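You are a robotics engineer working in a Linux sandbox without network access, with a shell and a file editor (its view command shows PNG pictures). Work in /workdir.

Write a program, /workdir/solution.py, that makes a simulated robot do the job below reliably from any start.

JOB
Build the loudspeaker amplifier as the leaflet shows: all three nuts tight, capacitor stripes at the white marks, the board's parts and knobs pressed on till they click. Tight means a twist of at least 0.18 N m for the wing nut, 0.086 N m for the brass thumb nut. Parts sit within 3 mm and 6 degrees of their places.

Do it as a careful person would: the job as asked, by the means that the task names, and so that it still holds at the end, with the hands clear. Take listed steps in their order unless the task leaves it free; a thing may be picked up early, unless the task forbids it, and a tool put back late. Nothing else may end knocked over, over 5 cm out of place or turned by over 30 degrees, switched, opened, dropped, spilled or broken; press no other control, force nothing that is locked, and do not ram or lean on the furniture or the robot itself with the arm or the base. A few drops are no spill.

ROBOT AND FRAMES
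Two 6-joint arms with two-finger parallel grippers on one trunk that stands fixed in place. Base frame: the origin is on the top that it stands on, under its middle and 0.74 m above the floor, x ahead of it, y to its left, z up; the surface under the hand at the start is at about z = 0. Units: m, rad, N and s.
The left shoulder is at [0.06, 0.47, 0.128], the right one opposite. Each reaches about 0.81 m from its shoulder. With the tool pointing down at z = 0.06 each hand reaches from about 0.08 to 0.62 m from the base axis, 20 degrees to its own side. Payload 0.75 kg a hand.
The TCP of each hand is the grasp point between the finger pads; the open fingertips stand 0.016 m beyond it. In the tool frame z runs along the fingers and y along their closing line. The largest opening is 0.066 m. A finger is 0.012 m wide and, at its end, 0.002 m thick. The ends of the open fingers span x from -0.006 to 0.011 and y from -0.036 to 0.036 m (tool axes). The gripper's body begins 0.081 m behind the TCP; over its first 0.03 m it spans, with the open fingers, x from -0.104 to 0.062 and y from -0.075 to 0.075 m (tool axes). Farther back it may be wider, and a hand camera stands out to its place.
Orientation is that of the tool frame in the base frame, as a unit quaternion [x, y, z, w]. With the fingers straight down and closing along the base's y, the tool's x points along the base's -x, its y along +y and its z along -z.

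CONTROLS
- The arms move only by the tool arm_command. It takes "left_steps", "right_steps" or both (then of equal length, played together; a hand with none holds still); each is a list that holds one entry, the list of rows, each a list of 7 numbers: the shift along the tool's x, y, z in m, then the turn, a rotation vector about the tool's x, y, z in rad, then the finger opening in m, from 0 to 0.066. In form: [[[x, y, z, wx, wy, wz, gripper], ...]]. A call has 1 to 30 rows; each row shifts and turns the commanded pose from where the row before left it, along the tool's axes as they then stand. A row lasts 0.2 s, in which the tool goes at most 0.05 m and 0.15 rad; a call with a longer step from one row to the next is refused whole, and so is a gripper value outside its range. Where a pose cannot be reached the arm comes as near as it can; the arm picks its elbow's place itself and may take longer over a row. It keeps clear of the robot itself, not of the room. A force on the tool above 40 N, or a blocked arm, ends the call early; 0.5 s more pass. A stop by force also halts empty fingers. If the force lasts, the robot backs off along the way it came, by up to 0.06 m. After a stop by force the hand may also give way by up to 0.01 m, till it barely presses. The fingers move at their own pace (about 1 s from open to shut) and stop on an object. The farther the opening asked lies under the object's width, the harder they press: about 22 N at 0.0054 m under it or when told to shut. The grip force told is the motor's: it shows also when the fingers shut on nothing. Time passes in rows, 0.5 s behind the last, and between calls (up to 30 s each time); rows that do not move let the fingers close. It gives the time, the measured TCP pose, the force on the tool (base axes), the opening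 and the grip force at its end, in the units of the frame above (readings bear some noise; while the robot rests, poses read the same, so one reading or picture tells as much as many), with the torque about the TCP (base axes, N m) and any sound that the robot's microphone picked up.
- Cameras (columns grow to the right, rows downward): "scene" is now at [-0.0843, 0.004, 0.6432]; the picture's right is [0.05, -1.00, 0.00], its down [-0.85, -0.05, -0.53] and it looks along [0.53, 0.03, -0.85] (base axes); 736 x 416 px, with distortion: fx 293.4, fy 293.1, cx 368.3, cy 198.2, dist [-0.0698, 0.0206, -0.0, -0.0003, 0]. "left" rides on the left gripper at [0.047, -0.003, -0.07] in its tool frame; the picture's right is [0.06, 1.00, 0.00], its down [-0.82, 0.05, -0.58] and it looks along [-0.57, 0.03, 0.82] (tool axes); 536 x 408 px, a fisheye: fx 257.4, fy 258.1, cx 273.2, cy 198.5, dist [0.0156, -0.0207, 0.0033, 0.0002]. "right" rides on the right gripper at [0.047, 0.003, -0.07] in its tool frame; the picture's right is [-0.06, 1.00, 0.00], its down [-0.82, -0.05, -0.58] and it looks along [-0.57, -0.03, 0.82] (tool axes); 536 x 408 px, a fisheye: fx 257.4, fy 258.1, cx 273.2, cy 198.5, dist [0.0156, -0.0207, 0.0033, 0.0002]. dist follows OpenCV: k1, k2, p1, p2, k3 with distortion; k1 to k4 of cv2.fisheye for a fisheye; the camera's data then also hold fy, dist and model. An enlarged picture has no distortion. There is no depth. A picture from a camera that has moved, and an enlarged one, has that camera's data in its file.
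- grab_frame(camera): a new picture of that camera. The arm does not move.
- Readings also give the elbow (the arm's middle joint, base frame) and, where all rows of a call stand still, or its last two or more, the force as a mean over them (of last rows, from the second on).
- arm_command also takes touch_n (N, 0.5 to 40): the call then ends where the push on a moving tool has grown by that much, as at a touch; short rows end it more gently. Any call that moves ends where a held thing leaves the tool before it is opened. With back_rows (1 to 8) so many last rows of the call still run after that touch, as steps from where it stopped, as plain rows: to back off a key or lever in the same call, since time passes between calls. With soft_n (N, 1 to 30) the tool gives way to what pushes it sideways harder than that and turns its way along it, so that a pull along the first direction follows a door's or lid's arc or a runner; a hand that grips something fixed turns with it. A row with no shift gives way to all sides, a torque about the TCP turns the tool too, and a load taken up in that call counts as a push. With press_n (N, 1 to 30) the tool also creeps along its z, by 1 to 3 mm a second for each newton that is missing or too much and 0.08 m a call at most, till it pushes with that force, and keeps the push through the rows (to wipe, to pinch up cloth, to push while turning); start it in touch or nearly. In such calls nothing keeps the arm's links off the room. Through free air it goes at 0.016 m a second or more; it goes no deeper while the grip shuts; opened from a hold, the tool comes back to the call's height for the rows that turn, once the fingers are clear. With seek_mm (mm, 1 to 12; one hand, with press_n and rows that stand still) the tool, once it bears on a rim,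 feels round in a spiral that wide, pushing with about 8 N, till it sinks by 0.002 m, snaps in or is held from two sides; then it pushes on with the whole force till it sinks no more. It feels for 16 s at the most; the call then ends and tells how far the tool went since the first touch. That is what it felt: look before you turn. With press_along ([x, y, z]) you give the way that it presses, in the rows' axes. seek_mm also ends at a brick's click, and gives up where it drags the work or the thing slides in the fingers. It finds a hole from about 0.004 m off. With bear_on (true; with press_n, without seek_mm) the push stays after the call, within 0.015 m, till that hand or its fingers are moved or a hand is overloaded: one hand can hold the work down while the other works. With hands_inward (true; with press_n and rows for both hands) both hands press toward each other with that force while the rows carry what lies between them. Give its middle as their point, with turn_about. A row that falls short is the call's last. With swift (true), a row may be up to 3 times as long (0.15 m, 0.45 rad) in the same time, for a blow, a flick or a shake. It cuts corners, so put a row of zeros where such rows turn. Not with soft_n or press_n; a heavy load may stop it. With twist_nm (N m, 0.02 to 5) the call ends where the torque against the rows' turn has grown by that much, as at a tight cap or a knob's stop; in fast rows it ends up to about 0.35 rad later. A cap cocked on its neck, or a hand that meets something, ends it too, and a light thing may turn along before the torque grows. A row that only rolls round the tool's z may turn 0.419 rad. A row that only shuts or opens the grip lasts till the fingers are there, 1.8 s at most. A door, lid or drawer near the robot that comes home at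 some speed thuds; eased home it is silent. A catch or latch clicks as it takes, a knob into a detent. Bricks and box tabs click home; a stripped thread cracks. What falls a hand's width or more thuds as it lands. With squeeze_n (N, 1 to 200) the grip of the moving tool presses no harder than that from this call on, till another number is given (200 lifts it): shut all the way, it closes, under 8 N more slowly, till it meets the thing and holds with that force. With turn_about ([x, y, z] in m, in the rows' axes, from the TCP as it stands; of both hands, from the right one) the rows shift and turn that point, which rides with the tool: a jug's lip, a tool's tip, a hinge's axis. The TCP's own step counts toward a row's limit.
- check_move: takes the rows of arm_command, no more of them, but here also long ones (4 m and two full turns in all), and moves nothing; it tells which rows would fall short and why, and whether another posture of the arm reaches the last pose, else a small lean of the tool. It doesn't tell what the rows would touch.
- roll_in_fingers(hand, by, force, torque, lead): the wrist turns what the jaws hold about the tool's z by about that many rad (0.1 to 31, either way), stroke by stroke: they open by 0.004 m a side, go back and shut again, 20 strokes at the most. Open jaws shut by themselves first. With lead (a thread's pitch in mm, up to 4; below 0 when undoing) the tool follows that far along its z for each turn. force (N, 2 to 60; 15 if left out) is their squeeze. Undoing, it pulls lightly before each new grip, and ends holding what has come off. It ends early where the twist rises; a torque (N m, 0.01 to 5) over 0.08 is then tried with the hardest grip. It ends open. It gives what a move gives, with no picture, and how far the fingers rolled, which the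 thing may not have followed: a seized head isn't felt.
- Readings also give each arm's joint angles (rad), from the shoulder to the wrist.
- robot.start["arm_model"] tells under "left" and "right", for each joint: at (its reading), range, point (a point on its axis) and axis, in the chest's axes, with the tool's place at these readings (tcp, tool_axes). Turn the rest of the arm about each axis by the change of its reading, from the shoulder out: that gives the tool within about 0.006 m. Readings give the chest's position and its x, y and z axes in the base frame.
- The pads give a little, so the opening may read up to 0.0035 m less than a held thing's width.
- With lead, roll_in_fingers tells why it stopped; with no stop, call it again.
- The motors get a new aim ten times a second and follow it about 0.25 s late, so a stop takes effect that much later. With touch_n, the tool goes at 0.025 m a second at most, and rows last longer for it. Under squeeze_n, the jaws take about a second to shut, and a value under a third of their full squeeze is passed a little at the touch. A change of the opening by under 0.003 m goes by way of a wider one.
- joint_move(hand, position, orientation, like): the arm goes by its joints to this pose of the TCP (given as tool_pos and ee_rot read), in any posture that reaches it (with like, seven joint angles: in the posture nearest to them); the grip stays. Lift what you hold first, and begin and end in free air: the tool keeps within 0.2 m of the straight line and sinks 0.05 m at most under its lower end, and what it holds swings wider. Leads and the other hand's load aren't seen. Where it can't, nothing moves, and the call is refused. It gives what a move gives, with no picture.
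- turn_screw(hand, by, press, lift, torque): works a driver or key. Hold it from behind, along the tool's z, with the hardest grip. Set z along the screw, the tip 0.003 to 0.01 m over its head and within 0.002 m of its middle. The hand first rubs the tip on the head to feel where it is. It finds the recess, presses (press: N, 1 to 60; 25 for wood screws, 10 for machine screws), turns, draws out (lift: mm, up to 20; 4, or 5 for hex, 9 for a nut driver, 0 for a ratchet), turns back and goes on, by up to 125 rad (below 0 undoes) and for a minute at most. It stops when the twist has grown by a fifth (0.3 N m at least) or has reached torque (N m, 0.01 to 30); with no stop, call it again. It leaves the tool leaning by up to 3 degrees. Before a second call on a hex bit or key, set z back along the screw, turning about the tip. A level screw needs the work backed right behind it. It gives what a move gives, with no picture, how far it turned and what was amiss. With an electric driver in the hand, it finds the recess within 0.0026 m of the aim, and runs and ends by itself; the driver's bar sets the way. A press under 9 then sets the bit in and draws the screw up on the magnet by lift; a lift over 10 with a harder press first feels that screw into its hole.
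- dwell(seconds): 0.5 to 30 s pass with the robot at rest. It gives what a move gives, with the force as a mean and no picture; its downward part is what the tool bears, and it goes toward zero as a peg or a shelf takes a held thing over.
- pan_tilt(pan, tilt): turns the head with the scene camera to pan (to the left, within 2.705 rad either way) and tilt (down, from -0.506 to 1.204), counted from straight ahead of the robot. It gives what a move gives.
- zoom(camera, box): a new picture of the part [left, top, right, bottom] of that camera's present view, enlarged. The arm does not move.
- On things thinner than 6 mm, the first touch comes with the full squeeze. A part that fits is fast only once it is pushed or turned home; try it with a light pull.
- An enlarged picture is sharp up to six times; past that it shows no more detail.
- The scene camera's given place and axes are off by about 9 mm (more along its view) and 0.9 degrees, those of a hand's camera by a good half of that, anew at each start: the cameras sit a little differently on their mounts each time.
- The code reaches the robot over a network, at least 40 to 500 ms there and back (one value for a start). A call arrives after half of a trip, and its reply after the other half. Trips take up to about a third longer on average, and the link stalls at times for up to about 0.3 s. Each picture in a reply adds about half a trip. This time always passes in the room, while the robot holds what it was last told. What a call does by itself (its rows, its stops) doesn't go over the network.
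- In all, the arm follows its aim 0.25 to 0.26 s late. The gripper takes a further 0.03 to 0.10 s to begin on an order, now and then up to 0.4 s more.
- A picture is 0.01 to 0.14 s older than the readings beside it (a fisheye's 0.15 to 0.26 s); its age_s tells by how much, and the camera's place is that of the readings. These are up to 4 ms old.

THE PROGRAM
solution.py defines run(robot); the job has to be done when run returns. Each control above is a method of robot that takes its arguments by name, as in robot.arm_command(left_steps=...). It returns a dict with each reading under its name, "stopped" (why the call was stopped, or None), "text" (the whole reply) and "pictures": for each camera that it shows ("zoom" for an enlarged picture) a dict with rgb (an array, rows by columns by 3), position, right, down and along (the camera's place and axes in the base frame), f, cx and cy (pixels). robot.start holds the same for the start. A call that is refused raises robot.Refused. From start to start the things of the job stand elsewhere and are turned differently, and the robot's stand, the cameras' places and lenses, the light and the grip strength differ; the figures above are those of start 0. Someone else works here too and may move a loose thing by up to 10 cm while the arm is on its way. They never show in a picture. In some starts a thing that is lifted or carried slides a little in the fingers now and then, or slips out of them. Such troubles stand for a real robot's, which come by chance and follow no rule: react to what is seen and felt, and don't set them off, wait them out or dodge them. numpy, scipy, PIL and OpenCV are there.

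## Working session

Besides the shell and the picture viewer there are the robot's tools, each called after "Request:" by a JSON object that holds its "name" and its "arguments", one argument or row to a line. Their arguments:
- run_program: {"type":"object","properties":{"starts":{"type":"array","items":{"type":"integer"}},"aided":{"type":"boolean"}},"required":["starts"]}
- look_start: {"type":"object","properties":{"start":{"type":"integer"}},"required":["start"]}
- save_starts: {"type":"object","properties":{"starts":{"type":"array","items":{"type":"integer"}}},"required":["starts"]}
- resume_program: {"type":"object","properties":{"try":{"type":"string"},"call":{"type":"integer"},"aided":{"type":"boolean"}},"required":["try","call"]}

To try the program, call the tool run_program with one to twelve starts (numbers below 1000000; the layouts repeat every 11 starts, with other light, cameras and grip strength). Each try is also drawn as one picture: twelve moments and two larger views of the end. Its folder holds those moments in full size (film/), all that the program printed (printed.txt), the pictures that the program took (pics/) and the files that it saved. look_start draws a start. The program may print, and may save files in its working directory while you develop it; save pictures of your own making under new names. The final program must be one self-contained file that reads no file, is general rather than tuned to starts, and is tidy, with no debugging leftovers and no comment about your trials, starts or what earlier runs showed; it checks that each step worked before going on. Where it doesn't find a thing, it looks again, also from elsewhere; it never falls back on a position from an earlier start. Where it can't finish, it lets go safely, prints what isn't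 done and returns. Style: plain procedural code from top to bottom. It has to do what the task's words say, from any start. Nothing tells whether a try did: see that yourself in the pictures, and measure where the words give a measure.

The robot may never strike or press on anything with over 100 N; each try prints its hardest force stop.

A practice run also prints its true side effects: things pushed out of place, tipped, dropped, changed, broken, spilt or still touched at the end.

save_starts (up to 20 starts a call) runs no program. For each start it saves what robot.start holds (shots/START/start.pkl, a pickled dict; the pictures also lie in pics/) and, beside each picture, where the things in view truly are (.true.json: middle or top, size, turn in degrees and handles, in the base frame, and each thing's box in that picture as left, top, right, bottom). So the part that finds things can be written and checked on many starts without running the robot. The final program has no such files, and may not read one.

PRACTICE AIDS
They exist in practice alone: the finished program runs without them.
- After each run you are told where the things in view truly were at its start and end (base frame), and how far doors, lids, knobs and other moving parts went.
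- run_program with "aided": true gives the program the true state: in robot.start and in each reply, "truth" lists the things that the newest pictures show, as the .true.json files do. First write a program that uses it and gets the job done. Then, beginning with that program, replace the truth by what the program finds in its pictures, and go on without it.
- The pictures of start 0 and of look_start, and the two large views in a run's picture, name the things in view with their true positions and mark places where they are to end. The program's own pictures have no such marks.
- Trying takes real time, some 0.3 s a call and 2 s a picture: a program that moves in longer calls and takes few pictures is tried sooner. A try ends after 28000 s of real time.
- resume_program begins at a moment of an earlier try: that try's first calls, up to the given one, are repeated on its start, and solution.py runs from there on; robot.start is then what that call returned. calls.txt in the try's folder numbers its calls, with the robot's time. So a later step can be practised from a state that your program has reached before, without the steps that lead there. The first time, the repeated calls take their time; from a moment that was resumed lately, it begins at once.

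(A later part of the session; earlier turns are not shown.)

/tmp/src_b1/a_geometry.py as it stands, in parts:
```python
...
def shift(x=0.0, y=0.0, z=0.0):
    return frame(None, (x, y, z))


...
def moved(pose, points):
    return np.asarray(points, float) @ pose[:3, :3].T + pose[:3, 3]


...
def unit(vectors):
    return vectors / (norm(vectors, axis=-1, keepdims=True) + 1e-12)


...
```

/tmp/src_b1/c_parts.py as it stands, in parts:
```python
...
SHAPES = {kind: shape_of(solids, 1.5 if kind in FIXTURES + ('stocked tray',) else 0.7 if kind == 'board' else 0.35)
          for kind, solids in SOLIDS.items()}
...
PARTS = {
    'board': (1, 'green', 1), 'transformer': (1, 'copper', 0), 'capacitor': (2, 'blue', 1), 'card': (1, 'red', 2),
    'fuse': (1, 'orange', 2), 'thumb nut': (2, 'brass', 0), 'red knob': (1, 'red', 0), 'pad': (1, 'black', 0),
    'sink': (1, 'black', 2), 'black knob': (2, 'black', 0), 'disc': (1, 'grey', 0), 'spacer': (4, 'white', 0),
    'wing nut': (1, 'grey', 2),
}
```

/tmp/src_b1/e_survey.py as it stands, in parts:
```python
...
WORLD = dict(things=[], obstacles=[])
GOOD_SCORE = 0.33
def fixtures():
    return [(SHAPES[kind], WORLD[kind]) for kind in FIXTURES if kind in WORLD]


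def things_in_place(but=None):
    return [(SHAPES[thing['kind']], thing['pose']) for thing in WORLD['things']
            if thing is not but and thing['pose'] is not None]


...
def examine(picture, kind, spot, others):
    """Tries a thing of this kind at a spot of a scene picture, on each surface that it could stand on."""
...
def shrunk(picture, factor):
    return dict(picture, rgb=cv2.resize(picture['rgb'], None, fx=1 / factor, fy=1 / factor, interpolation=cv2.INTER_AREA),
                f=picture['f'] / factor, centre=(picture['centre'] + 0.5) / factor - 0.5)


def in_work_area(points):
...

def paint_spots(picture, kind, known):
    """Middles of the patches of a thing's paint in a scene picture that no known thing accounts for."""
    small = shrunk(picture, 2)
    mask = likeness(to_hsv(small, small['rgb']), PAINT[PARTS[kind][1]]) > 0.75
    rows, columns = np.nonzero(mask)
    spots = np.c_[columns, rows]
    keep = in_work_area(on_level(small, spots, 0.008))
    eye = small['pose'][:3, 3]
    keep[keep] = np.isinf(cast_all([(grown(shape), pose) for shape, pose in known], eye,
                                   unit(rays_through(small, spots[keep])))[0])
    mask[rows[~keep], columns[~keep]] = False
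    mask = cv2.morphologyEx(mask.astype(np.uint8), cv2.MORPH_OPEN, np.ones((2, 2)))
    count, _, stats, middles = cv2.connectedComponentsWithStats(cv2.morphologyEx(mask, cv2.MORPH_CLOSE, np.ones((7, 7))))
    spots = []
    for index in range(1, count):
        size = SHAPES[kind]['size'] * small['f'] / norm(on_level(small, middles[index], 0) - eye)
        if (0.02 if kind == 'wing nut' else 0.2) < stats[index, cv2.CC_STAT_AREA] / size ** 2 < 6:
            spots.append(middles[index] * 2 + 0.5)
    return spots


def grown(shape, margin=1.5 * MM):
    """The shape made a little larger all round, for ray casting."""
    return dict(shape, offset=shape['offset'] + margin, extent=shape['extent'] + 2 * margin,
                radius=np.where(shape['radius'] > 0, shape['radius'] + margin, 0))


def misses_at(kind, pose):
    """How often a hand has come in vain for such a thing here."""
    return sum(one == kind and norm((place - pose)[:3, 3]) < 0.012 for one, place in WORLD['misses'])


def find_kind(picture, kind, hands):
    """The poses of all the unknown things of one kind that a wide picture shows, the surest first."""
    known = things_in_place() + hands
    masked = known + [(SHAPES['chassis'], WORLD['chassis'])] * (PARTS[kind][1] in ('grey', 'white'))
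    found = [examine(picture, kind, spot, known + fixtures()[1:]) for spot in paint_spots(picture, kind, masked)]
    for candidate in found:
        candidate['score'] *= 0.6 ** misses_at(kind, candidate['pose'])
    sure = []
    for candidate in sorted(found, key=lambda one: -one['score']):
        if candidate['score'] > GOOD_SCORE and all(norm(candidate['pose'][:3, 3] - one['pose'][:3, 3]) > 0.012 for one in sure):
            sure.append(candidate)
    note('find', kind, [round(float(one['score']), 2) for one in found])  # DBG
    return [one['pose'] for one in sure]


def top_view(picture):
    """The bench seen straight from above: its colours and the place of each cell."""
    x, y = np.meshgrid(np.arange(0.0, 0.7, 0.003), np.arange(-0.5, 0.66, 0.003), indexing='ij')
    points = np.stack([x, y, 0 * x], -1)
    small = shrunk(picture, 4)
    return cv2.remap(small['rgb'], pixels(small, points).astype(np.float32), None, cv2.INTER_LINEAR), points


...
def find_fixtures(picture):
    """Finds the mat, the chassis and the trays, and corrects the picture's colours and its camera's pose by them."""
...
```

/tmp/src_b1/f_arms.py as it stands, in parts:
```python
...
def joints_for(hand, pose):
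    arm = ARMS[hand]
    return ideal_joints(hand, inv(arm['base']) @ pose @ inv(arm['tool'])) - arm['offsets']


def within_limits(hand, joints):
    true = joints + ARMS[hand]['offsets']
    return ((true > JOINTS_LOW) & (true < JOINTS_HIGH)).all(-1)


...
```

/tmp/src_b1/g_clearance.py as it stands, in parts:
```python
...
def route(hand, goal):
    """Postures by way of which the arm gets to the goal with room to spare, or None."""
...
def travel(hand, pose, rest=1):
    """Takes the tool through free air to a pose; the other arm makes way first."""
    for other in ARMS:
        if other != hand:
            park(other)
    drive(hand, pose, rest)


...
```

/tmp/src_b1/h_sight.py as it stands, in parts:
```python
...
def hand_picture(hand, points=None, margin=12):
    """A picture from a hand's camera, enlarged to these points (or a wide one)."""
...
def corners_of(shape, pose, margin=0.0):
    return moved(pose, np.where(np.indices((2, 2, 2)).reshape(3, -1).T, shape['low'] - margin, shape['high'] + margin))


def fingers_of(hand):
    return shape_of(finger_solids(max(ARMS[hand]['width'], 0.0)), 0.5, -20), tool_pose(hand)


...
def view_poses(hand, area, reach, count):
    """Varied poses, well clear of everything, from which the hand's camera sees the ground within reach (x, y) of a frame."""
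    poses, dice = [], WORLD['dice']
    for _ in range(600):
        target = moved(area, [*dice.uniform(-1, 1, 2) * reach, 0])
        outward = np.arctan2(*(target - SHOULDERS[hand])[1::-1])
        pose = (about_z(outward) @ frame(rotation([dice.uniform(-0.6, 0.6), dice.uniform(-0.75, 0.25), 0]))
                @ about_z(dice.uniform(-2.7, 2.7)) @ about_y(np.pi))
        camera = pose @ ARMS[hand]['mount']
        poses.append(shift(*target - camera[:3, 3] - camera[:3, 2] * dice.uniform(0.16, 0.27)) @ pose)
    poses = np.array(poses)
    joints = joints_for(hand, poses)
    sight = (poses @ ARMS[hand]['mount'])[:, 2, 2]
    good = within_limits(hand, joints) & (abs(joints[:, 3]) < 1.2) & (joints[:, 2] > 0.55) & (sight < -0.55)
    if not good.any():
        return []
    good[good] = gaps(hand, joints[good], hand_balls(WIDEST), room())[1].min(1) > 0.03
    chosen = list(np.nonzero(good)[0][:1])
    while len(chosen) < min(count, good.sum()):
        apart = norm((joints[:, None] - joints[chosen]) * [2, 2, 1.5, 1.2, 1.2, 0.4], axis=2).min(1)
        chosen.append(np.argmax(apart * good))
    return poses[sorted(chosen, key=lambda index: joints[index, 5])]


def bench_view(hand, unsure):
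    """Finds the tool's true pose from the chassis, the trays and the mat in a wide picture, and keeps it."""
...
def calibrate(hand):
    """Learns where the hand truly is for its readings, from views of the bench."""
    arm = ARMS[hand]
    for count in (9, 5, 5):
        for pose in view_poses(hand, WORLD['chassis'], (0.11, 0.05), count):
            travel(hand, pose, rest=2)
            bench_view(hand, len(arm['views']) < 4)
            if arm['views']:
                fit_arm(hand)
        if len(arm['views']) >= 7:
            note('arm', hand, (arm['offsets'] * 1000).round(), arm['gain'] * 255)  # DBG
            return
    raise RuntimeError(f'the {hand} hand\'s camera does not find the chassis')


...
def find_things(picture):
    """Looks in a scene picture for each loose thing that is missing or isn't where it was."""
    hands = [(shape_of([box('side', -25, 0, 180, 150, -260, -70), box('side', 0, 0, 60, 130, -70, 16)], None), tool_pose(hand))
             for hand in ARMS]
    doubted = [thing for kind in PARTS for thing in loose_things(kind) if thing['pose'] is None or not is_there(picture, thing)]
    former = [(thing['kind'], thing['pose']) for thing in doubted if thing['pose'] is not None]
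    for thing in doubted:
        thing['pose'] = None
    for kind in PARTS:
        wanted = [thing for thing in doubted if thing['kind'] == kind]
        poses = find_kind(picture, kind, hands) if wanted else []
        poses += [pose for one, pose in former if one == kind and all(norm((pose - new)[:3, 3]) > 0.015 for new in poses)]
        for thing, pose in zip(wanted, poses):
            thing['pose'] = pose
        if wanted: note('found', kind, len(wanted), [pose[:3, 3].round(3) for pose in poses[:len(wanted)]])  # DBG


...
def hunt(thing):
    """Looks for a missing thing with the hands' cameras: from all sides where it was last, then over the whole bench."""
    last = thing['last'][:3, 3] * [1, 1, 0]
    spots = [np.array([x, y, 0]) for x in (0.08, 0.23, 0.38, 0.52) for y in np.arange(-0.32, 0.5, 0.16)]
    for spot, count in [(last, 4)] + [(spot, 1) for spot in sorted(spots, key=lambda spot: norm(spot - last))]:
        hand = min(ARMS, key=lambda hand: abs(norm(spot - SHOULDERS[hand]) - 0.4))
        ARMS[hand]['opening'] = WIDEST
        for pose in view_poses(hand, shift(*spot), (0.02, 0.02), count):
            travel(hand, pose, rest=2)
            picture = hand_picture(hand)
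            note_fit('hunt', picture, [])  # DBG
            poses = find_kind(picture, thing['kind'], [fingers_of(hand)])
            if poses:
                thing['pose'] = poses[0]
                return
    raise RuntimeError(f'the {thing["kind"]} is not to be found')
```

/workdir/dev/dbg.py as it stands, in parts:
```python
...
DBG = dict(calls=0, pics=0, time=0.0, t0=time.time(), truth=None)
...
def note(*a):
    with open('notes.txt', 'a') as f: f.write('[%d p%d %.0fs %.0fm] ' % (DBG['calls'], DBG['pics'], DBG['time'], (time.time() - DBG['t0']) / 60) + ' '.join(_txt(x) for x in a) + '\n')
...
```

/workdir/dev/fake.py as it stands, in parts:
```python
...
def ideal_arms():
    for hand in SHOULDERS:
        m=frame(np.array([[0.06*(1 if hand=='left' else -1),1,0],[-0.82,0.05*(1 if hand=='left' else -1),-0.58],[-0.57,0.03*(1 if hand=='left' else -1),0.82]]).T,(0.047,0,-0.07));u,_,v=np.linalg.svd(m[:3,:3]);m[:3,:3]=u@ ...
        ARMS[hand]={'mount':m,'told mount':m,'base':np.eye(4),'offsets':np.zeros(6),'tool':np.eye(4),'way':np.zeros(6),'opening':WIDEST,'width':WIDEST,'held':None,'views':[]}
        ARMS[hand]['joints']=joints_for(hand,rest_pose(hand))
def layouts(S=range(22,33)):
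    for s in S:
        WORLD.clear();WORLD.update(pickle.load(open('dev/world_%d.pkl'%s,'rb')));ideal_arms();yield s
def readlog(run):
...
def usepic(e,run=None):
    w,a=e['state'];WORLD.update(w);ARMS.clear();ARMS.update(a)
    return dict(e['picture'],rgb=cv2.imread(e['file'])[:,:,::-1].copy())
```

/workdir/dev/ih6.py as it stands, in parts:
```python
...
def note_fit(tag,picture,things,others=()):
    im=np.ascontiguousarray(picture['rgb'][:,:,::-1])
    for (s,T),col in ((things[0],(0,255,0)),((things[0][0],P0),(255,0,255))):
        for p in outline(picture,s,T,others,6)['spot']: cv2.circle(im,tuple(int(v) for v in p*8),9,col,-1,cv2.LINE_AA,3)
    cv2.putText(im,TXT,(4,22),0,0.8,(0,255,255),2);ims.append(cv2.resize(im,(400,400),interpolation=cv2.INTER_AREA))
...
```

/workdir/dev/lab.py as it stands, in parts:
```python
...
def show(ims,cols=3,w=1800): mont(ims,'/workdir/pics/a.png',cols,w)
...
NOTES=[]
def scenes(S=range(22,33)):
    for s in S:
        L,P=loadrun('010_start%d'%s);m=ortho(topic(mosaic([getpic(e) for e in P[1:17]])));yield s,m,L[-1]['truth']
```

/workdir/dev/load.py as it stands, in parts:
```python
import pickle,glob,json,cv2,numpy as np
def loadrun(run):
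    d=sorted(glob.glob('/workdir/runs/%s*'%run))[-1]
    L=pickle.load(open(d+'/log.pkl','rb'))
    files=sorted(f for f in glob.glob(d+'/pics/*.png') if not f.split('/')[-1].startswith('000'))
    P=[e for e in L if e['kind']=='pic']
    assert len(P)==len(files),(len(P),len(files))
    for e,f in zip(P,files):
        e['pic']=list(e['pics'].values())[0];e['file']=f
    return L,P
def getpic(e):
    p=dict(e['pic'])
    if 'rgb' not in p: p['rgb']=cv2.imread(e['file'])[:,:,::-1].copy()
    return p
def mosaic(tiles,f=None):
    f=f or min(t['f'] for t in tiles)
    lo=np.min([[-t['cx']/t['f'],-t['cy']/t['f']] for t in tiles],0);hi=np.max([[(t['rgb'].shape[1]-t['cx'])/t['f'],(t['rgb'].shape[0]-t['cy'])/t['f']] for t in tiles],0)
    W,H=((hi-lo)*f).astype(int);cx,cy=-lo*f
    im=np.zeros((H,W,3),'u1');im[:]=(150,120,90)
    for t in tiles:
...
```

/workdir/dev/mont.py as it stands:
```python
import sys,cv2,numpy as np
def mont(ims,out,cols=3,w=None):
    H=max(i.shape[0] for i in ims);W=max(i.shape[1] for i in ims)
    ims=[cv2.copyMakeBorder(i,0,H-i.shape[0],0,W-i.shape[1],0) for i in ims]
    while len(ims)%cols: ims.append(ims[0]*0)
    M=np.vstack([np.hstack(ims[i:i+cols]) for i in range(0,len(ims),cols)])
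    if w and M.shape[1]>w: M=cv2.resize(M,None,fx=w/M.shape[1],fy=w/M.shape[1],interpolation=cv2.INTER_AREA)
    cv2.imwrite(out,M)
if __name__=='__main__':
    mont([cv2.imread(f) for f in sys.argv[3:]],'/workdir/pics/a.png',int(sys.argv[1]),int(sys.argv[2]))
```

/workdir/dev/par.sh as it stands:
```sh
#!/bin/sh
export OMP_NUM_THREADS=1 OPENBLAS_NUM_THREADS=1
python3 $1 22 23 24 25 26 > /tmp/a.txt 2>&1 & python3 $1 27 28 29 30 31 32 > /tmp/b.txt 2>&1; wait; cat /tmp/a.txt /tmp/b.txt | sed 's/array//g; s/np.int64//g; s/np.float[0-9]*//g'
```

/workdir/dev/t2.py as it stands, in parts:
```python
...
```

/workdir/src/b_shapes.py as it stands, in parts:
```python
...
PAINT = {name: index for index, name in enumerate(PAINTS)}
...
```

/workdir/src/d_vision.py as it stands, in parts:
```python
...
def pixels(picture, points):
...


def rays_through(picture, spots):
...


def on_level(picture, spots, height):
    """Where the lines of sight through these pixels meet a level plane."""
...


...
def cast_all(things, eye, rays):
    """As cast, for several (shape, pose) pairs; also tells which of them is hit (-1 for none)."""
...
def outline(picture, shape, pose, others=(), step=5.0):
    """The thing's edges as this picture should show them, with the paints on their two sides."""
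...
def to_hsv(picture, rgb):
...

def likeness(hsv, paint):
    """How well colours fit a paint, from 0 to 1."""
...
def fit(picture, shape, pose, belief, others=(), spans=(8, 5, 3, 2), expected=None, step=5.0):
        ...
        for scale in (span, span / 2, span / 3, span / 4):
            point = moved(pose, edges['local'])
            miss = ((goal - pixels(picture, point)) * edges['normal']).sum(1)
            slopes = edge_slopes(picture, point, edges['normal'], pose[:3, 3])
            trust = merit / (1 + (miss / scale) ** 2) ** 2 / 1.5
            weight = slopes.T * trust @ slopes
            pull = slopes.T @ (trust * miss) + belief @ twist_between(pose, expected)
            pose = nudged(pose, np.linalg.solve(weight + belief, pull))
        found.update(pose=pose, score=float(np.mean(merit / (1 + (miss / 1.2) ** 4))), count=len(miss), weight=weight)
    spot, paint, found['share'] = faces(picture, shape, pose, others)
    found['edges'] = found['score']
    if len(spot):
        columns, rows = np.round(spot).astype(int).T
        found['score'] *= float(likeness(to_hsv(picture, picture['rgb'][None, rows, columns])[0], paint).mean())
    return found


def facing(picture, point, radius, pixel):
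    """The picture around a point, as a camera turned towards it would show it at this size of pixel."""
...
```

```bash
cd /workdir && cat > /tmp/chk.py <<'E'
exec(open('dev/fake.py').read())
import json
for s in layouts():
    tr=None
    for f in glob.glob('shots/%d/pics/*scene*.true.json'%s)+glob.glob('shots/%d/pics/*scene*.true.json'%(s%11)): tr=json.load(open(f))
    if tr is None: print(s,'no truth');continue
    tr=tr if isinstance(tr,list) else tr.get('things',tr)
    o=[]
    for t in WORLD['things']:
        c=moved(t['pose'],SHAPES[t['kind']]['centre']);key=t['kind'].split()[0] if 'knob' not in t['kind'] else 'knob'
        d=[norm(np.array(x.get('centre',x.get('middle')))[:2]-c[:2]) for x in tr if key in x['name']]
        if d and min(d)>0.012: o.append((t['kind'],round(min(d)*1000)))
    print(s,o,[t['kind'] for t in WORLD['things'] if abs(t['pose'][2,2])<0.5])
E
ls shots | tr '\n' ' '; python3 /tmp/chk.py 2>&1 | tail -12; dev/par.sh dev/t2.py | cut -c1-420
```

```text
0 1 10 2 22 25 3 31 4 5 6 7 8 9 22 [] ['capacitor', 'fuse', 'sink', 'spacer']
23 [('board', 18), ('transformer', 18), ('capacitor', 19), ('capacitor', 21), ('card', 21), ('thumb nut', 21), ('thumb nut', 21), ('pad', 17), ('sink', 23), ('disc', 18), ('spacer', 19), ('spacer', 23), ('spacer', 21), ('spacer', 21), ('wing nut', 22)] ['fuse', 'sink']
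24 [] ['fuse', 'sink', 'spacer']
25 [] ['fuse', 'sink']
26 [('sink', 810)] ['fuse', 'sink']
27 [] ['fuse', 'sink']
28 [('board', 13), ('transformer', 14), ('capacitor', 16), ('capacitor', 16), ('card', 15), ('thumb nut', 14), ('thumb nut', 15), ('pad', 14), ('sink', 16), ('disc', 14), ('spacer', 15), ('spacer', 14), ('spacer', 13), ('wing nut', 15)] ['fuse', 'sink', 'spacer']
29 [('board', 13), ('transformer', 15), ('capacitor', 18), ('capacitor', 17), ('card', 17), ('thumb nut', 17), ('thumb nut', 16), ('pad', 14), ('sink', 17), ('disc', 14), ('spacer', 18), ('spacer', 19), ('spacer', 17), ('spacer', 18), ('wing nut', 18)] ['capacitor', 'capacitor', 'fuse', 'sink']
30 [] ['capacitor', 'fuse', 'sink', 'black knob']
31 [] ['fuse', 'sink']
32 [] ['fuse', 'sink']
22 17s 24 hops | spacer(2.7) R9>10@40,-24ly R-55>35 | thumb (6.0) R0>0@18,-5 L-10>-10 | capaci(3.4) R1>0@28,-23ly L-45>45@27,15 L0>0 | sink(3.8) R25>25@27,-20ly R-55>35 | fuse(4.7) R-55>35
23 6s 23 hops | wing n(1.5) R-1>0@15,1 L0>0 | thumb (1.8) R30>30@38,-34 R0>0 | sink(1.3) R-50>40 | fuse(3.5) L-5>-5@35,3ly R-50>40@35,-23 R0>0
24 13s 24 hops | spacer(2.9) R10>10@37,-19ly R-55>35 | thumb (1.5) R0>0@31,0 L0>0 | sink(2.6) R2>0@38,-21ly R-55>35 | fuse(3.5) R-2>0@26,-13ly R-45>45@35,-22 R0>0
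25 6s 21 hops | wing n(1.5) R2>0@13,0 L0>0 | sink(1.4) R-51>40 | fuse(2.1) R33>-55@36,-22 R0>0
26 9s 23 hops | wing n(1.5) R-1>0@13,-1 L0>0 | spacer(1.2) R-41>-40 | thumb (1.5) R-2>0@33,-1 L0>0 | capaci(1.5) R0>0@33,0 L0>0 | sink(inf) FAIL (([0.547, 0.615, 0.01 ]), ([0, 0]), ([166,  16]), 16) | fuse(3.8) R1>0@28,-14ly R-50>40@36,-18 R-10>-10
27 7s 24 hops | wing n(1.8) R-15>-15@10,12 L0>0 | thumb (1.5) R0>0@28,1 L0>0 | sink(2.7) R-5>-5@37,-21ly R-55>35 | fuse(3.6) R-10>-10@37,-20ly R-45>45@35,-21 R-5>-5
28 12s 24 hops | spacer(2.6) R5>5@36,-23ly R-55>35 | thumb (1.5) R0>0@19,-4 L0>0 | sink(2.6) R-5>-5@37,-24ly R-55>35 | fuse(3.5) L-10>-10@43,0ly R40>-50@35,-24 R0>0
29 18s 25 hops | wing n(1.5) R-10>-10@16,0 L0>0 | capaci(1.3) L-57>35 | capaci(3.4) R-4>-5@41,-6ly L-45>45@17,10 L0>0 | sink(2.5) R0>0@41,-22ly R-55>35 | fuse(3.5) R-4>-5@40,0ly R-45>45@38,-22 R0>0
30 19s 26 hops | wing n(1.5) R-1>0@13,-4 L0>0 | thumb (1.5) R3>0@31,-2 L0>0 | capaci(3.5) R-1>0@29,-15ly L-45>45@42,44 L0>0 | sink(1.1) R-52>35 | fuse(4.2) R-1>0@30,-14ly R-55>35@36,-23 R-15>-15 | black (2.6) R-1>0@36,-14ly L-55>35
31 7s 23 hops | wing n(1.5) R2>0@15,-2 L0>0 | capaci(1.5) R0>0@16,4 L0>0 | sink(1.2) L-50>40 | fuse(4.7) L-5>-5@28,-2ly R45>-45@37,-12 R-20>-20
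32 7s 23 hops | wing n(1.5) R1>0@31,0 L0>0 | thumb (1.6) L14>15@37,28 L0>0 | sink(2.6) R0>0@35,-22ly R-55>35 | fuse(2.0) R-45>45@36,-23 R0>0
```

```bash
cd /workdir && cat dev/lab.py | head -60; cat > /tmp/v26.py <<'E'
exec(open('dev/fake.py').read())
for s,m,tr in scenes([26]):
    WORLD.clear();WORLD.update(things=[],misses=[],dice=np.random.default_rng(0));ideal_arms();find_fixtures(m)
    W=pickle.load(open('dev/world_26.pkl','rb'));WORLD.update(W)
    t=[t for t in WORLD['things'] if t['kind']=='sink'][0];P=t['pose'];t['pose']=None
    print(WORLD['leaflets'],WORLD['wall'],WORLD['mat'][:3,3])
    ps=find_kind(m,'sink',[]);print(NOTES[-1]);ims=[]
    for p in ps:
        v=facing(m,moved(p,SHAPES['sink']['centre']),0.05,0.00025);im=np.ascontiguousarray(v['rgb'][:,:,::-1])
        for q in outline(v,SHAPES['sink'],p,[],6)['spot']: cv2.circle(im,tuple(int(x) for x in q),1,(0,255,0),-1)
        ims.append(im);print(p[:3,3])
    cv2.imwrite('pics/a.png',np.hstack(ims))
E
python3 /tmp/v26.py
```

```text
import sys,os,time,pickle,glob
sys.path.insert(0,'/workdir/dev')
for _f in sorted(glob.glob('/workdir/src/*.py')): exec(compile(open(_f).read(),_f,'exec'))
exec(open('/workdir/dev/load.py').read())
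from mont import mont
np.set_printoptions(precision=3,suppress=True,linewidth=170)
def topic(p,gain=(1,1,1)):
    return dict(rgb=p['rgb'],f=p['f'],centre=np.array([p['cx'],p['cy']]),pose=frame(np.array([p['right'],p['down'],p['along']]).T@np.eye(3),p['position']),gain=np.array(gain,'f')/255)
def ortho(p):
    u,_,v=np.linalg.svd(p['pose'][:3,:3]);p['pose'][:3,:3]=u@v;return p
def draw(pic,things,scale=1,others=(),crop=True,step=3,margin=1.15,size=None):
    E=[outline(pic,s,T,[t for j,t in enumerate(things) if j!=i]+list(others),step) for i,(s,T) in enumerate(things)]
    im=pic['rgb'][:,:,::-1];o=np.zeros(2,int)
    sp=np.vstack([e['spot'] for e in E])
    if crop and len(sp):
        c=(sp.min(0)+sp.max(0))/2;h=(sp.max(0)-sp.min(0))/2*margin+6
        if size: h[:]=h.max()
        o=np.maximum(c-h,0).astype(int);e=(c+h).astype(int);im=im[o[1]:e[1],o[0]:e[0]]
    if size: scale=size/max(im.shape[:2])
    im=cv2.resize(im,None,fx=scale,fy=scale,interpolation=cv2.INTER_CUBIC if scale>1 else cv2.INTER_AREA)
    for e in E:
        if len(e['spot'])==0: continue
        off,m=match_edges(pic,e,2)
        for s,a,b in zip((e['spot']-o+0.5)*scale-0.5,off,m):
            cv2.circle(im,tuple(int(v) for v in s*8),7,(0,255,0) if abs(a)<1 and b>0.3 else (255,0,255),-1,cv2.LINE_AA,3)
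    return im
def show(ims,cols=3,w=1800): mont(ims,'/workdir/pics/a.png',cols,w)
def rdpose(r,h):
    from scipy.spatial.transform import Rotation as Ro
    return frame(Ro.from_quat(r[h+'_ee_rot']).as_matrix(),r[h+'_tool_pos'])

from scipy.spatial import cKDTree
def fitdims(build,par,views,free=None,rounds=(6,4,3,2,2),prior=1.5,verbose=True,step=3):
    """views: dicts pic,pose,belief,others,w,key (views with one key share the pose)"""
    par=dict(par);free=list(par) if free is None else free;p0=dict(par);n=len(free);G={}
    for i,v in enumerate(views): v.setdefault('exp',v['pose'].copy());G.setdefault(v.get('key',i),[]).append(v)
    mk=lambda p,v:build(p,v) if build.__code__.co_varnames[1:2]==("v",) else build(p)
    for span in rounds:
        cache={};data=[]
        for g in G.values():
            rows=[]
            for v in g:
                ck=v.get('w')
                if ck not in cache: cache[ck]=mk(par,v),[mk(dict(par,**{k:par[k]+1e-5}),v) for k in free]
                sh,D=cache[ck];pic=v['pic']
                e=outline(pic,sh,v['pose'],v.get('others',()),step);v['score']=0
                if len(e['spot'])<8: continue
                off,m=match_edges(pic,e,span);v['score']=np.mean(m/(1+(off/1.2)**4))
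                eye=moved(inv(v['pose']),pic['pose'][:3,3])
                def loc(s):
                    l=s['point'];side=s['side'][:,None];away=(eye-l)*[1,1,0];sh_=np.minimum(s['radius'][s['owner'],None]*abs(side)/norm(away,axis=1)[:,None],1)
                    return l+sh_**2*away+side*sh_*np.sqrt(1-sh_**2)*np.cross(UP,away)
                L=loc(sh);idx=cKDTree(L).query(e['local'])[1]
                Jp=edge_slopes(pic,moved(v['pose'],e['local']),e['normal'],v['pose'][:3,3])
                Jd=np.array([(Jp[:,:3]*((loc(d)[idx]-L[idx])@v['pose'][:3,:3].T)).sum(1)/1e-5 if len(d['point'])==len(L) else 0*off for d in D]).reshape(n,len(off)).T
                rows.append(np.c_[Jp,Jd,off,m])
            if rows: data.append([g,np.vstack(rows),np.zeros(6)])
        d=np.zeros(n)
        for sc in(span,span/2,span/3,span/4):
            A=np.eye(n)/prior**2;b=np.array([p0[k]-par[k] for k in free])/prior**2;keep=[]
[(np.float64(0.54), np.float64(-0.11499999999999946), np.float64(0.3210000000000005)), (np.float64(0.507172620142763), np.float64(-0.7696982203041502), np.float64(-0.3376982203041503))] 0.6303017796958498 [0.347 0.11  0.   ]
('find', 'sink', [0.06, 0.56, 0.01, 0.0, 0.02, 0.06, 0.41, 0.45])
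[0.547 0.615 0.01 ]
[ 0.104 -0.064  0.007]
[0.129 0.442 0.007]
```

View /workdir/pics/a.png

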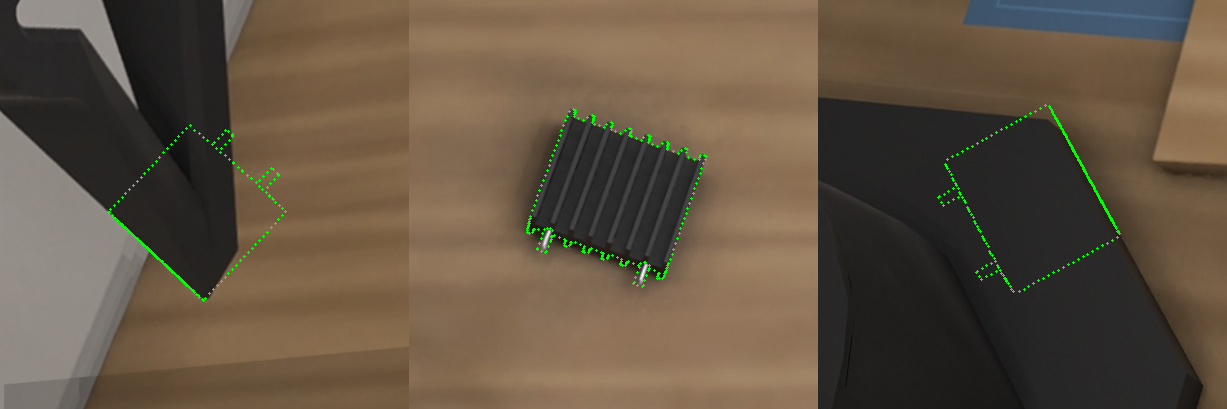

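```bash
cd /workdir && python3 - <<'E'
def sub(f,*pairs):
    s=open(f).read()
    for a,b in zip(pairs[::2],pairs[1::2]):
        assert s.count(a)==1,(f,a[:60],s.count(a))
        s=s.replace(a,b)
    open(f,'w').write(s)
sub('src/d_vision.py',
"""        found.update(pose=pose, score=float(np.mean(merit / (1 + (miss / 1.2) ** 4))), count=len(miss), weight=weight)
""","""        _, cell, crowd = np.unique((edges['spot'] // step) @ [1, 1e4], return_inverse=True, return_counts=True)
        score = np.average(merit / (1 + (miss / 1.2) ** 4), weights=1 / np.maximum(crowd[cell], 2))
        found.update(pose=pose, score=float(score), count=len(miss), weight=weight)
""")
s=open('src/e_survey.py').read()
a=s.index('def paint_spots(');b=s.index('def grown(')
s=s[:a]+'''def paint_spots(picture, kind, known):
    """Middles of the patches of a thing's paint in a wide picture that no known thing accounts for."""
    small, paint = shrunk(picture, 2), PARTS[kind][1]
    mask = likeness(to_hsv(small, small['rgb']), PAINT[paint]) > 0.75
    rows, columns = np.nonzero(mask)
    spots = np.c_[columns, rows]
    keep = in_work_area(on_level(small, spots, 0.008))
    eye = small['pose'][:3, 3]
    _, under, which = cast_all([(grown(shape), pose) for shape, pose in [(SHAPES['chassis'], WORLD['chassis'])] + known], eye,
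                               unit(rays_through(small, spots[keep])))
    on_plate, on_board = (which == 0) & (under == PAINT['grey']), (under == PAINT['green']) & (paint != 'green')
    if paint in ('grey', 'white'):
        usual = cv2.medianBlur(small['rgb'], 41)[rows[keep], columns[keep]].astype(float)
        on_plate &= abs(small['rgb'][rows[keep], columns[keep]] / (usual + 1) - 1).max(1) > 0.15
        on_board[:] = False
    keep[keep] = (which < 0) | on_plate | on_board
    mask[rows[~keep], columns[~keep]] = False
    mask = cv2.morphologyEx(mask.astype(np.uint8), cv2.MORPH_OPEN, np.ones((2, 2)))
    count, _, stats, middles = cv2.connectedComponentsWithStats(cv2.morphologyEx(mask, cv2.MORPH_CLOSE, np.ones((7, 7))))
    spots = []
    for index in range(1, count):
        size = SHAPES[kind]['size'] * small['f'] / norm(on_level(small, middles[index], 0) - eye)
        if (0.02 if kind == 'wing nut' else 0.2) < stats[index, cv2.CC_STAT_AREA] / size ** 2 < 6:
            spots.append(middles[index] * 2 + 0.5)
    return spots


'''+s[b:]
a=s.index('def find_kind(');b=s.index('def top_view(')
s=s[:a]+'''def find_kind(picture, kind, hands):
    """Fits of all the unknown things of one kind that a wide picture shows, the surest first."""
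    known = things_in_place() + hands
    found = [examine(picture, kind, spot, known + fixtures()[1:]) for spot in paint_spots(picture, kind, known)]
    for candidate in found:
        candidate['score'] *= 0.6 ** misses_at(kind, candidate['pose'])
    sure, taken = [], [moved(pose, shape['centre']) for shape, pose in known if shape is SHAPES[kind]]
    for candidate in sorted(found, key=lambda one: -one['score']):
        middle = moved(candidate['pose'], SHAPES[kind]['centre'])
        if candidate['score'] > GOOD_SCORE and in_work_area(middle) and all(norm(middle - other) > 0.011 for other in taken):
            sure.append(candidate)
            taken.append(middle)
    note('find', kind, [round(float(one['score']), 2) for one in found])  # DBG
    return sure


'''+s[b:]
open('src/e_survey.py','w').write(s)
sub('src/h_sight.py',
"poses = find_kind(picture, kind, hands) if wanted else []","poses = [found['pose'] for found in find_kind(picture, kind, hands)] if wanted else []",
"""        for pose in view_poses(hand, shift(*spot), (0.02, 0.02), count):
            travel(hand, pose, rest=2)
            picture = hand_picture(hand)
            note_fit('hunt', picture, [])  # DBG
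            poses = find_kind(picture, thing['kind'], [fingers_of(hand)])
            if poses:
                thing['pose'] = poses[0]
                return
""","""        for pose in view_poses(hand, shift(*spot), (0.02, 0.02), count):
            if route(hand, joints_for(hand, pose)):
                travel(hand, pose, rest=2)
                picture = hand_picture(hand)
                note_fit('hunt', picture, [])  # DBG
                for found in find_kind(picture, thing['kind'], [fingers_of(hand)]):
                    thing['pose'] = found['pose']
                    return
""",
"(joints[:, 2] > 0.55) & (sight < -0.55)","(joints[:, 2] > 0.7) & (sight < -0.55)",
"""            travel(hand, pose, rest=2)
            bench_view(hand, len(arm['views']) < 4)
            if arm['views']:
""","""            if within_limits(hand, joints_for(hand, pose)) and route(hand, joints_for(hand, pose)):
                travel(hand, pose, rest=2)
                bench_view(hand, len(arm['views']) < 4)
            if arm['views']:
""")
E
grep -h "Stopped\|TROUBLE\|route" runs/021_start11[345]*/notes.txt | tail -8; for s in 113 114 115; do tail -3 runs/021_start$s*/notes.txt; cat runs/021_start$s*/printed.txt | tail -3; done; dev/par.sh dev/s9.py | cut -c1-330
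```

```text
[45 p31 90s 5m] route left 2 13
[52 p34 100s 5m] route left 2 13
[54 p34 107s 5m] route right 2 13
[57 p35 115s 5m] route right 2 10.7
[59 p36 120s 5m] route right 2 13
[61 p37 126s 5m] route right 2 13
[63 p38 132s 6m] route right None -12
[63 p38 132s 6m] route right 2 13
[40 p28 89s 5m] route left None -12
[40 p28 89s 5m] CHECKPOINT end
[40 p28 89s 5m] route left 2 10.1
Stopped: there is no clear way for the arm
Not done: pad, transformer, disc, wing nut, spacer, board, thumb nut, capacitor, sink, card, fuse, red knob, black knob
[43 p29 104s 5m] route left None -12
[43 p29 104s 5m] CHECKPOINT end
[43 p29 104s 5m] route left 2 13
Stopped: there is no clear way for the arm
Not done: pad, transformer, disc, wing nut, spacer, board, thumb nut, capacitor, sink, card, fuse, red knob, black knob
[63 p38 132s 6m] route right None -12
[63 p38 132s 6m] CHECKPOINT end
[63 p38 132s 6m] route right 2 13
Stopped: there is no clear way for the arm
Not done: pad, transformer, disc, wing nut, spacer, board, thumb nut, capacitor, sink, card, fuse, red knob, black knob
22 True 35s [] board[.74] trans[.64] capac[.8,.67] card[.77] fuse[.75] thumb[.71,.61] red k[.85] pad[.87] sink[.71] black[.94,.94,.64,.33] disc[.73] space[.83,.83,.81,.66,.48,.45,.4,.38,.34,.31,.29,.28] wing [.74,.31,.3,.3,.29,.29,.28,.27,.27]
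23 True 37s [] board[.67] trans[.71] capac[.7,.68] card[.76] fuse[.77] thumb[.75,.72] red k[.73] pad[.8] sink[.54] black[.95,.83,.55,.3,.27] disc[.66] space[.78,.77,.72,.69,.42,.29,.29,.27,.26] wing [.8,.8,.32,.29,.27]
24 True 46s [] board[.64] trans[.74] capac[.76,.71] card[.71] fuse[.71] thumb[.73,.68] red k[.81] pad[.87] sink[.65] black[.92,.9,.34] disc[.77] space[.83,.73,.7,.66,.4,.4,.39,.3,.3,.28] wing [.69,.31,.28,.28,.27,.26,.26]
25 True 54s [] board[.78] trans[.78] capac[.67,.62] card[.78] fuse[.68] thumb[.69,.65] red k[.86] pad[.85] sink[.64] black[.92,.9,.55,.38] disc[.67] space[.86,.84,.82,.77,.44,.3,.28,.26] wing [.58,.3,.29,.29,.27,.27,.26]
26 True 62s [] board[.74] trans[.7] capac[.77,.67] card[.74] fuse[.8] thumb[.82,.76] red k[.86] pad[.86] sink[.44,.38] black[.93,.88,.33,.27,.26] disc[.8] space[.87,.86,.83,.79,.51,.4,.38,.32,.29,.26] wing [.75,.75,.27]
27 True 41s [] board[.45] trans[.7] capac[.71,.67] card[.74] fuse[.64] thumb[.78,.77] red k[.85] pad[.89] sink[.62,.28] black[.92,.9,.61,.37,.32] disc[.72] space[.78,.75,.71,.69,.51,.44,.42,.36] wing [.58,.34,.28,.26,.26,.26]
28 True 43s [] board[.7] trans[.76] capac[.7,.69] card[.74] fuse[.63] thumb[.81,.79] red k[.81] pad[.83] sink[.71,.26] black[.93,.91,.56,.4,.27] disc[.79] space[.85,.73,.69,.68,.43,.4,.38,.28] wing [.54,.27,.27,.27]
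29 True 58s [] board[.72] trans[.56] capac[.66,.5] card[.65] fuse[.77] thumb[.78,.74] red k[.81] pad[.83] sink[.58] black[.92,.92,.5,.38,.3] disc[.67] space[.81,.79,.76,.6,.42,.32,.28] wing [.55,.31,.28,.27,.26]
30 True 61s [] board[.7] trans[.74] capac[.69,.63] card[.75] fuse[.48] thumb[.79,.7] red k[.64] pad[.86] sink[.59] black[.94,.73,.6,.32] disc[.77] space[.78,.65,.62,.61,.5,.41,.4,.35,.3] wing [.73,.29]
31 True 61s [] board[.68] trans[.76] capac[.61,.56] card[.76] fuse[.85] thumb[.73,.7] red k[.85] pad[.79] sink[.72] black[.9,.84,.52,.38,.37,.35] disc[.58] space[.79,.75,.71,.65,.44,.31,.28,.28] wing [.56,.29,.27,.27,.26]
32 True 65s [] board[.75] trans[.72] capac[.62,.6] card[.71] fuse[.73] thumb[.67,.64] red k[.82] pad[.82] sink[.63,.32] black[.91,.91,.53,.32,.3] disc[.73] space[.84,.82,.81,.78,.5,.35,.31,.29,.27] wing [.54]
```

```bash
cd /workdir && cat > /tmp/v26.py <<'E'
exec(open('dev/fake.py').read())
ims=[]
for s,m,tr in scenes([27,30]):
    WORLD.clear();WORLD.update(things=[],misses=[],dice=np.random.default_rng(0));ideal_arms();find_fixtures(m)
    W=pickle.load(open('dev/world_%d.pkl'%s,'rb'));WORLD.update(W)
    sp=paint_spots(m,'spacer',things_in_place());print(len(sp))
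    im=np.ascontiguousarray(m['rgb'][:,:,::-1])
    for p in sp: cv2.circle(im,tuple(int(x) for x in p),14,(0,255,0),2)
    c=pixels(m,corners_of(SHAPES['chassis'],WORLD['chassis'],0.01));lo,hi=c.min(0).astype(int),c.max(0).astype(int)
    ims.append(im[lo[1]:hi[1],lo[0]:hi[0]])
show(ims,2,1400)
E
python3 /tmp/v26.py; ls runs/021_start118*/fits/*scene* runs/021_start11[0269]*/fits/*scene* | head -20
```

```text
11
13
runs/021_start110/fits/0417_scene.jpg
runs/021_start110/fits/0630_scene.jpg
runs/021_start110/fits/0770_scene.jpg
runs/021_start110/fits/0804_scene.jpg
runs/021_start110/fits/0915_scene.jpg
runs/021_start110/fits/0968_scene.jpg
runs/021_start110/fits/1076_scene.jpg
runs/021_start110/fits/1147_scene.jpg
runs/021_start112/fits/0685_scene.jpg
runs/021_start112/fits/0705_scene.jpg
runs/021_start112/fits/0730_scene.jpg
runs/021_start112/fits/0830_scene.jpg
runs/021_start112/fits/0938_scene.jpg
runs/021_start112/fits/0992_scene.jpg
runs/021_start116/fits/0555_scene.jpg
runs/021_start116/fits/1949_scene.jpg
runs/021_start116/fits/1975_scene.jpg
runs/021_start116/fits/1995_scene.jpg
runs/021_start116/fits/2035_scene.jpg
runs/021_start116/fits/2064_scene.jpg
```

View /workdir/pics/a.png

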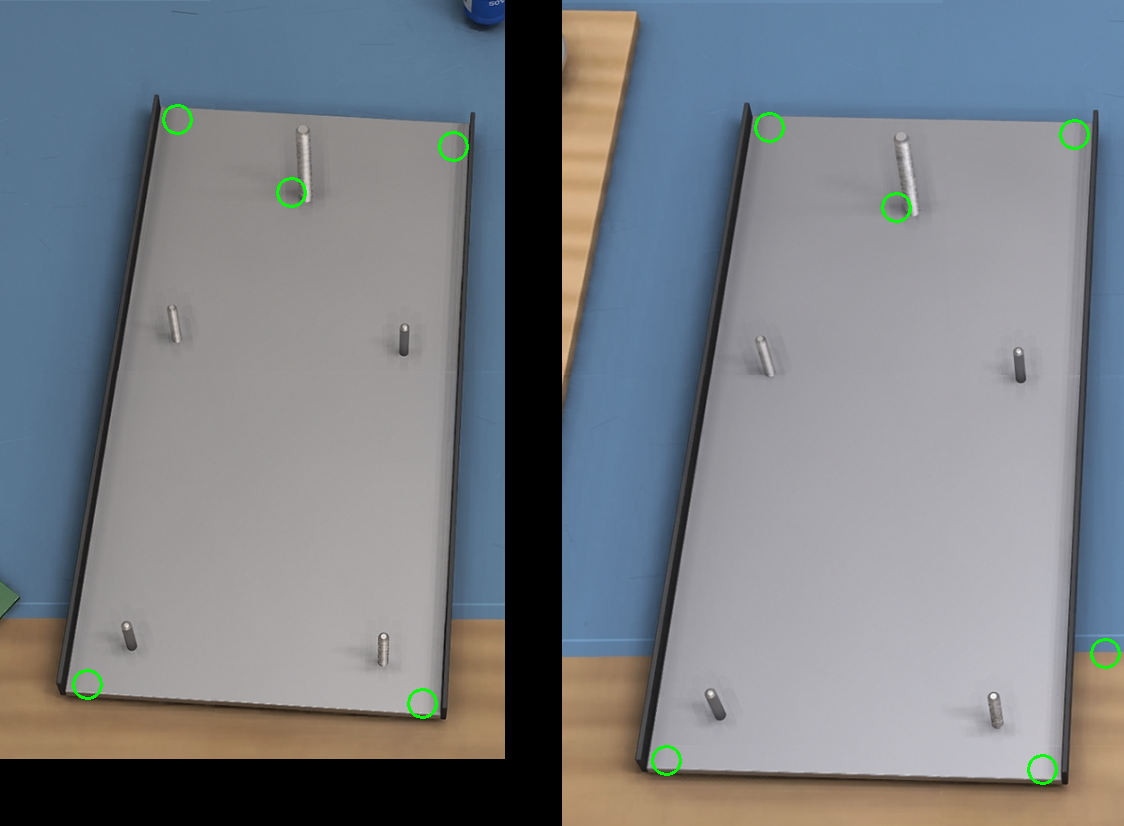

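```bash
cd /workdir && cat > dev/sub.py <<'E'
def sub(f,*pairs):
    s=open(f).read()
    for a,b in zip(pairs[::2],pairs[1::2]):
        assert s.count(a)==1,(f,a[:60],s.count(a))
        s=s.replace(a,b)
    open(f,'w').write(s)
def between(f,a,b,new):
    s=open(f).read();i=s.index(a);j=s.index(b,i+1) if b else len(s)
    open(f,'w').write(s[:i]+new+s[j:])
E
python3 - <<'E'
exec(open('dev/sub.py').read())
sub('src/e_survey.py',
"""        usual = cv2.medianBlur(small['rgb'], 41)[rows[keep], columns[keep]].astype(float)
        on_plate &= abs(small['rgb'][rows[keep], columns[keep]] / (usual + 1) - 1).max(1) > 0.15
""","""        plate = np.zeros(mask.shape + (1,), np.float32)
        plate[rows[keep], columns[keep], 0] = on_plate
        usual = cv2.blur(small['rgb'] * plate, (45, 45)) / (cv2.blur(plate, (45, 45))[..., None] + 1e-6)
        on_plate &= abs(small['rgb'] / (usual + 1) - 1).max(2)[rows[keep], columns[keep]] > 0.13
""")
E
cat > dev/sc1.py <<'E'
exec(open('dev/fake.py').read())
ims=[]
for a in sys.argv[1:]:
    s,n,kind=a.split(':');L=readlog('021_start'+s);e=[e for e in L if e['what']=='scene' and e['n']==int(n)][0]
    e['file']=glob.glob('runs/021_start%s*/fits/%04d_scene.jpg'%(s,int(n)))[0];m=usepic(e);t0=time.time()
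    for t in WORLD['things']:
        if t['kind']==kind and not t['done']: t['pose']=None
    WORLD['misses']=[]
    sp=paint_spots(m,kind,things_in_place());F=find_kind(m,kind,[]);print(a,len(sp),NOTES[-1][2],[f['pose'][:3,3].round(3).tolist() for f in F],'%.0fs'%(time.time()-t0))
    im=np.ascontiguousarray(m['rgb'][:,:,::-1])
    for p in sp: cv2.circle(im,tuple(int(x) for x in p),24,(255,0,255),1)
    for f in F:
        for q in outline(m,SHAPES[kind],f['pose'],[],4)['spot']: cv2.circle(im,tuple(int(x) for x in q),1,(0,255,0),-1)
    c=pixels(m,corners_of(SHAPES['chassis'],WORLD['chassis'],0.02));lo,hi=c.min(0).astype(int),c.max(0).astype(int)
    ims.append(im[max(lo[1],0):hi[1],lo[0]:hi[0]])
show(ims,len(ims),1700)
E
grep -h TROUBLE runs/021_start11[0268]*/notes.txt | cut -c1-90 | head -30; ls runs/021_start11[89]*/fits/*scene* runs/021_start1{11,20}*/fits/*scene* | tr '\n' ' ' | sed 's/runs.021_start//g; s/_scene.jpg//g; s/.fits.//g'
```

```text
[393 p88 702s 26m] TROUBLE spacer the spacer is not where it was
[606 p158 1052s 39m] TROUBLE thumb nut the thumb nut has not stayed on its seat
[746 p194 1317s 54m] TROUBLE thumb nut the thumb nut is not where it was
[780 p218 1369s 55m] TROUBLE thumb nut the thumb nut is not where it was
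[890 p266 1642s 60m] TROUBLE thumb nut the thumb nut is not to be found
[944 p296 1752s 62m] TROUBLE thumb nut the thumb nut is not where it was
[1054 p344 2039s 67m] TROUBLE thumb nut the thumb nut is not to be found
[1122 p375 2155s 71m] TROUBLE capacitor the capacitor is not where it was
[661 p146 1150s 50m] TROUBLE thumb nut the thumb nut has not stayed on its seat
[685 p166 1161s 51m] TROUBLE thumb nut no hand gets at the thumb nut
[708 p187 1182s 51m] TROUBLE thumb nut no hand gets at the thumb nut
[808 p235 1415s 55m] TROUBLE thumb nut the thumb nut is not to be found
[913 p283 1672s 60m] TROUBLE thumb nut the thumb nut is not to be found
[971 p316 1778s 62m] TROUBLE thumb nut no hand gets at the thumb nut
[531 p106 859s 37m] TROUBLE spacer the spacer is not where it was
[1925 p495 2611s 91m] TROUBLE spacer the spacer has not stayed on its seat
[1951 p516 2638s 92m] TROUBLE spacer the spacer is not where it was
[1975 p536 2648s 93m] TROUBLE spacer no hand gets at the spacer
[2014 p565 2721s 94m] TROUBLE spacer no hand gets at the spacer
[2040 p587 2748s 95m] TROUBLE spacer the spacer is not where it was
[2081 p615 2812s 96m] TROUBLE spacer the spacer is not where it was
[1106 p253 1867s 76m] TROUBLE fuse the fuse is not where it was
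[1229 p299 2065s 82m] TROUBLE fuse the fuse is not where it was
[1406 p362 2293s 94m] TROUBLE fuse the fuse is not where it was
[1468 p390 2369s 96m] TROUBLE fuse there is no clear way for the arm
1110500 1110895 1111107 1111201 1111258 1181130 1181253 1181430 1190131 1190490 1190550 1190570 1190590 1190616 1190642 1190699 1190725 1200445 1200465 1200507 1200527 1200588 1200608 1200631 1200662 
```

```bash
cd /workdir && python3 dev/sc1.py "110:630:thumb nut" "112:685:thumb nut" "116:1949:spacer" "119:490:spacer" "120:445:spacer" 2>&1 | cut -c1-300
```

```text
110:630:thumb nut 2 [0.39, 0.73] [[0.282, -0.184, 0.014], [0.368, -0.028, 0.031]] 1s
112:685:thumb nut 1 [0.37] [[0.493, -0.001, 0.008]] 1s
116:1949:spacer 32 [0.55, 0.49, 0.01, 0.02, 0.01, 0.0, 0.01, 0.01, 0.01, 0.01, 0.01, 0.01, 0.02, 0.8, 0.29, 0.01, 0.02, 0.01, 0.02, 0.02, 0.01, 0.02, 0.01, 0.01, 0.01, 0.01, 0.01, 0.01, 0.15, 0.0, 0.01, 0.08] [[0.368, 0.094, 0.008], [0.622, 0.216, 0.006], [0.615, -0.234, 0.006]] 10s
119:490:spacer 33 [0.01, 0.01, 0.01, 0.01, 0.04, 0.01, 0.01, 0.03, 0.01, 0.21, 0.71, 0.01, 0.13, 0.11, 0.21, 0.09, 0.11, 0.26, 0.04, 0.02, 0.01, 0.01, 0.01, 0.01, 0.01, 0.01, 0.01, 0.01, 0.79, 0.13, 0.11, 0.08, 0.1] [[0.074, 0.061, -0.0], [0.348, 0.022, 0.008]] 14s
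120:445:spacer 16 [0.52, 0.02, 0.02, 0.02, 0.01, 0.02, 0.02, 0.02, 0.14, 0.01, 0.09, 0.62, 0.01, 0.02, 0.01, 0.01] [[0.242, 0.064, 0.008], [0.622, -0.113, 0.006]] 8s
```

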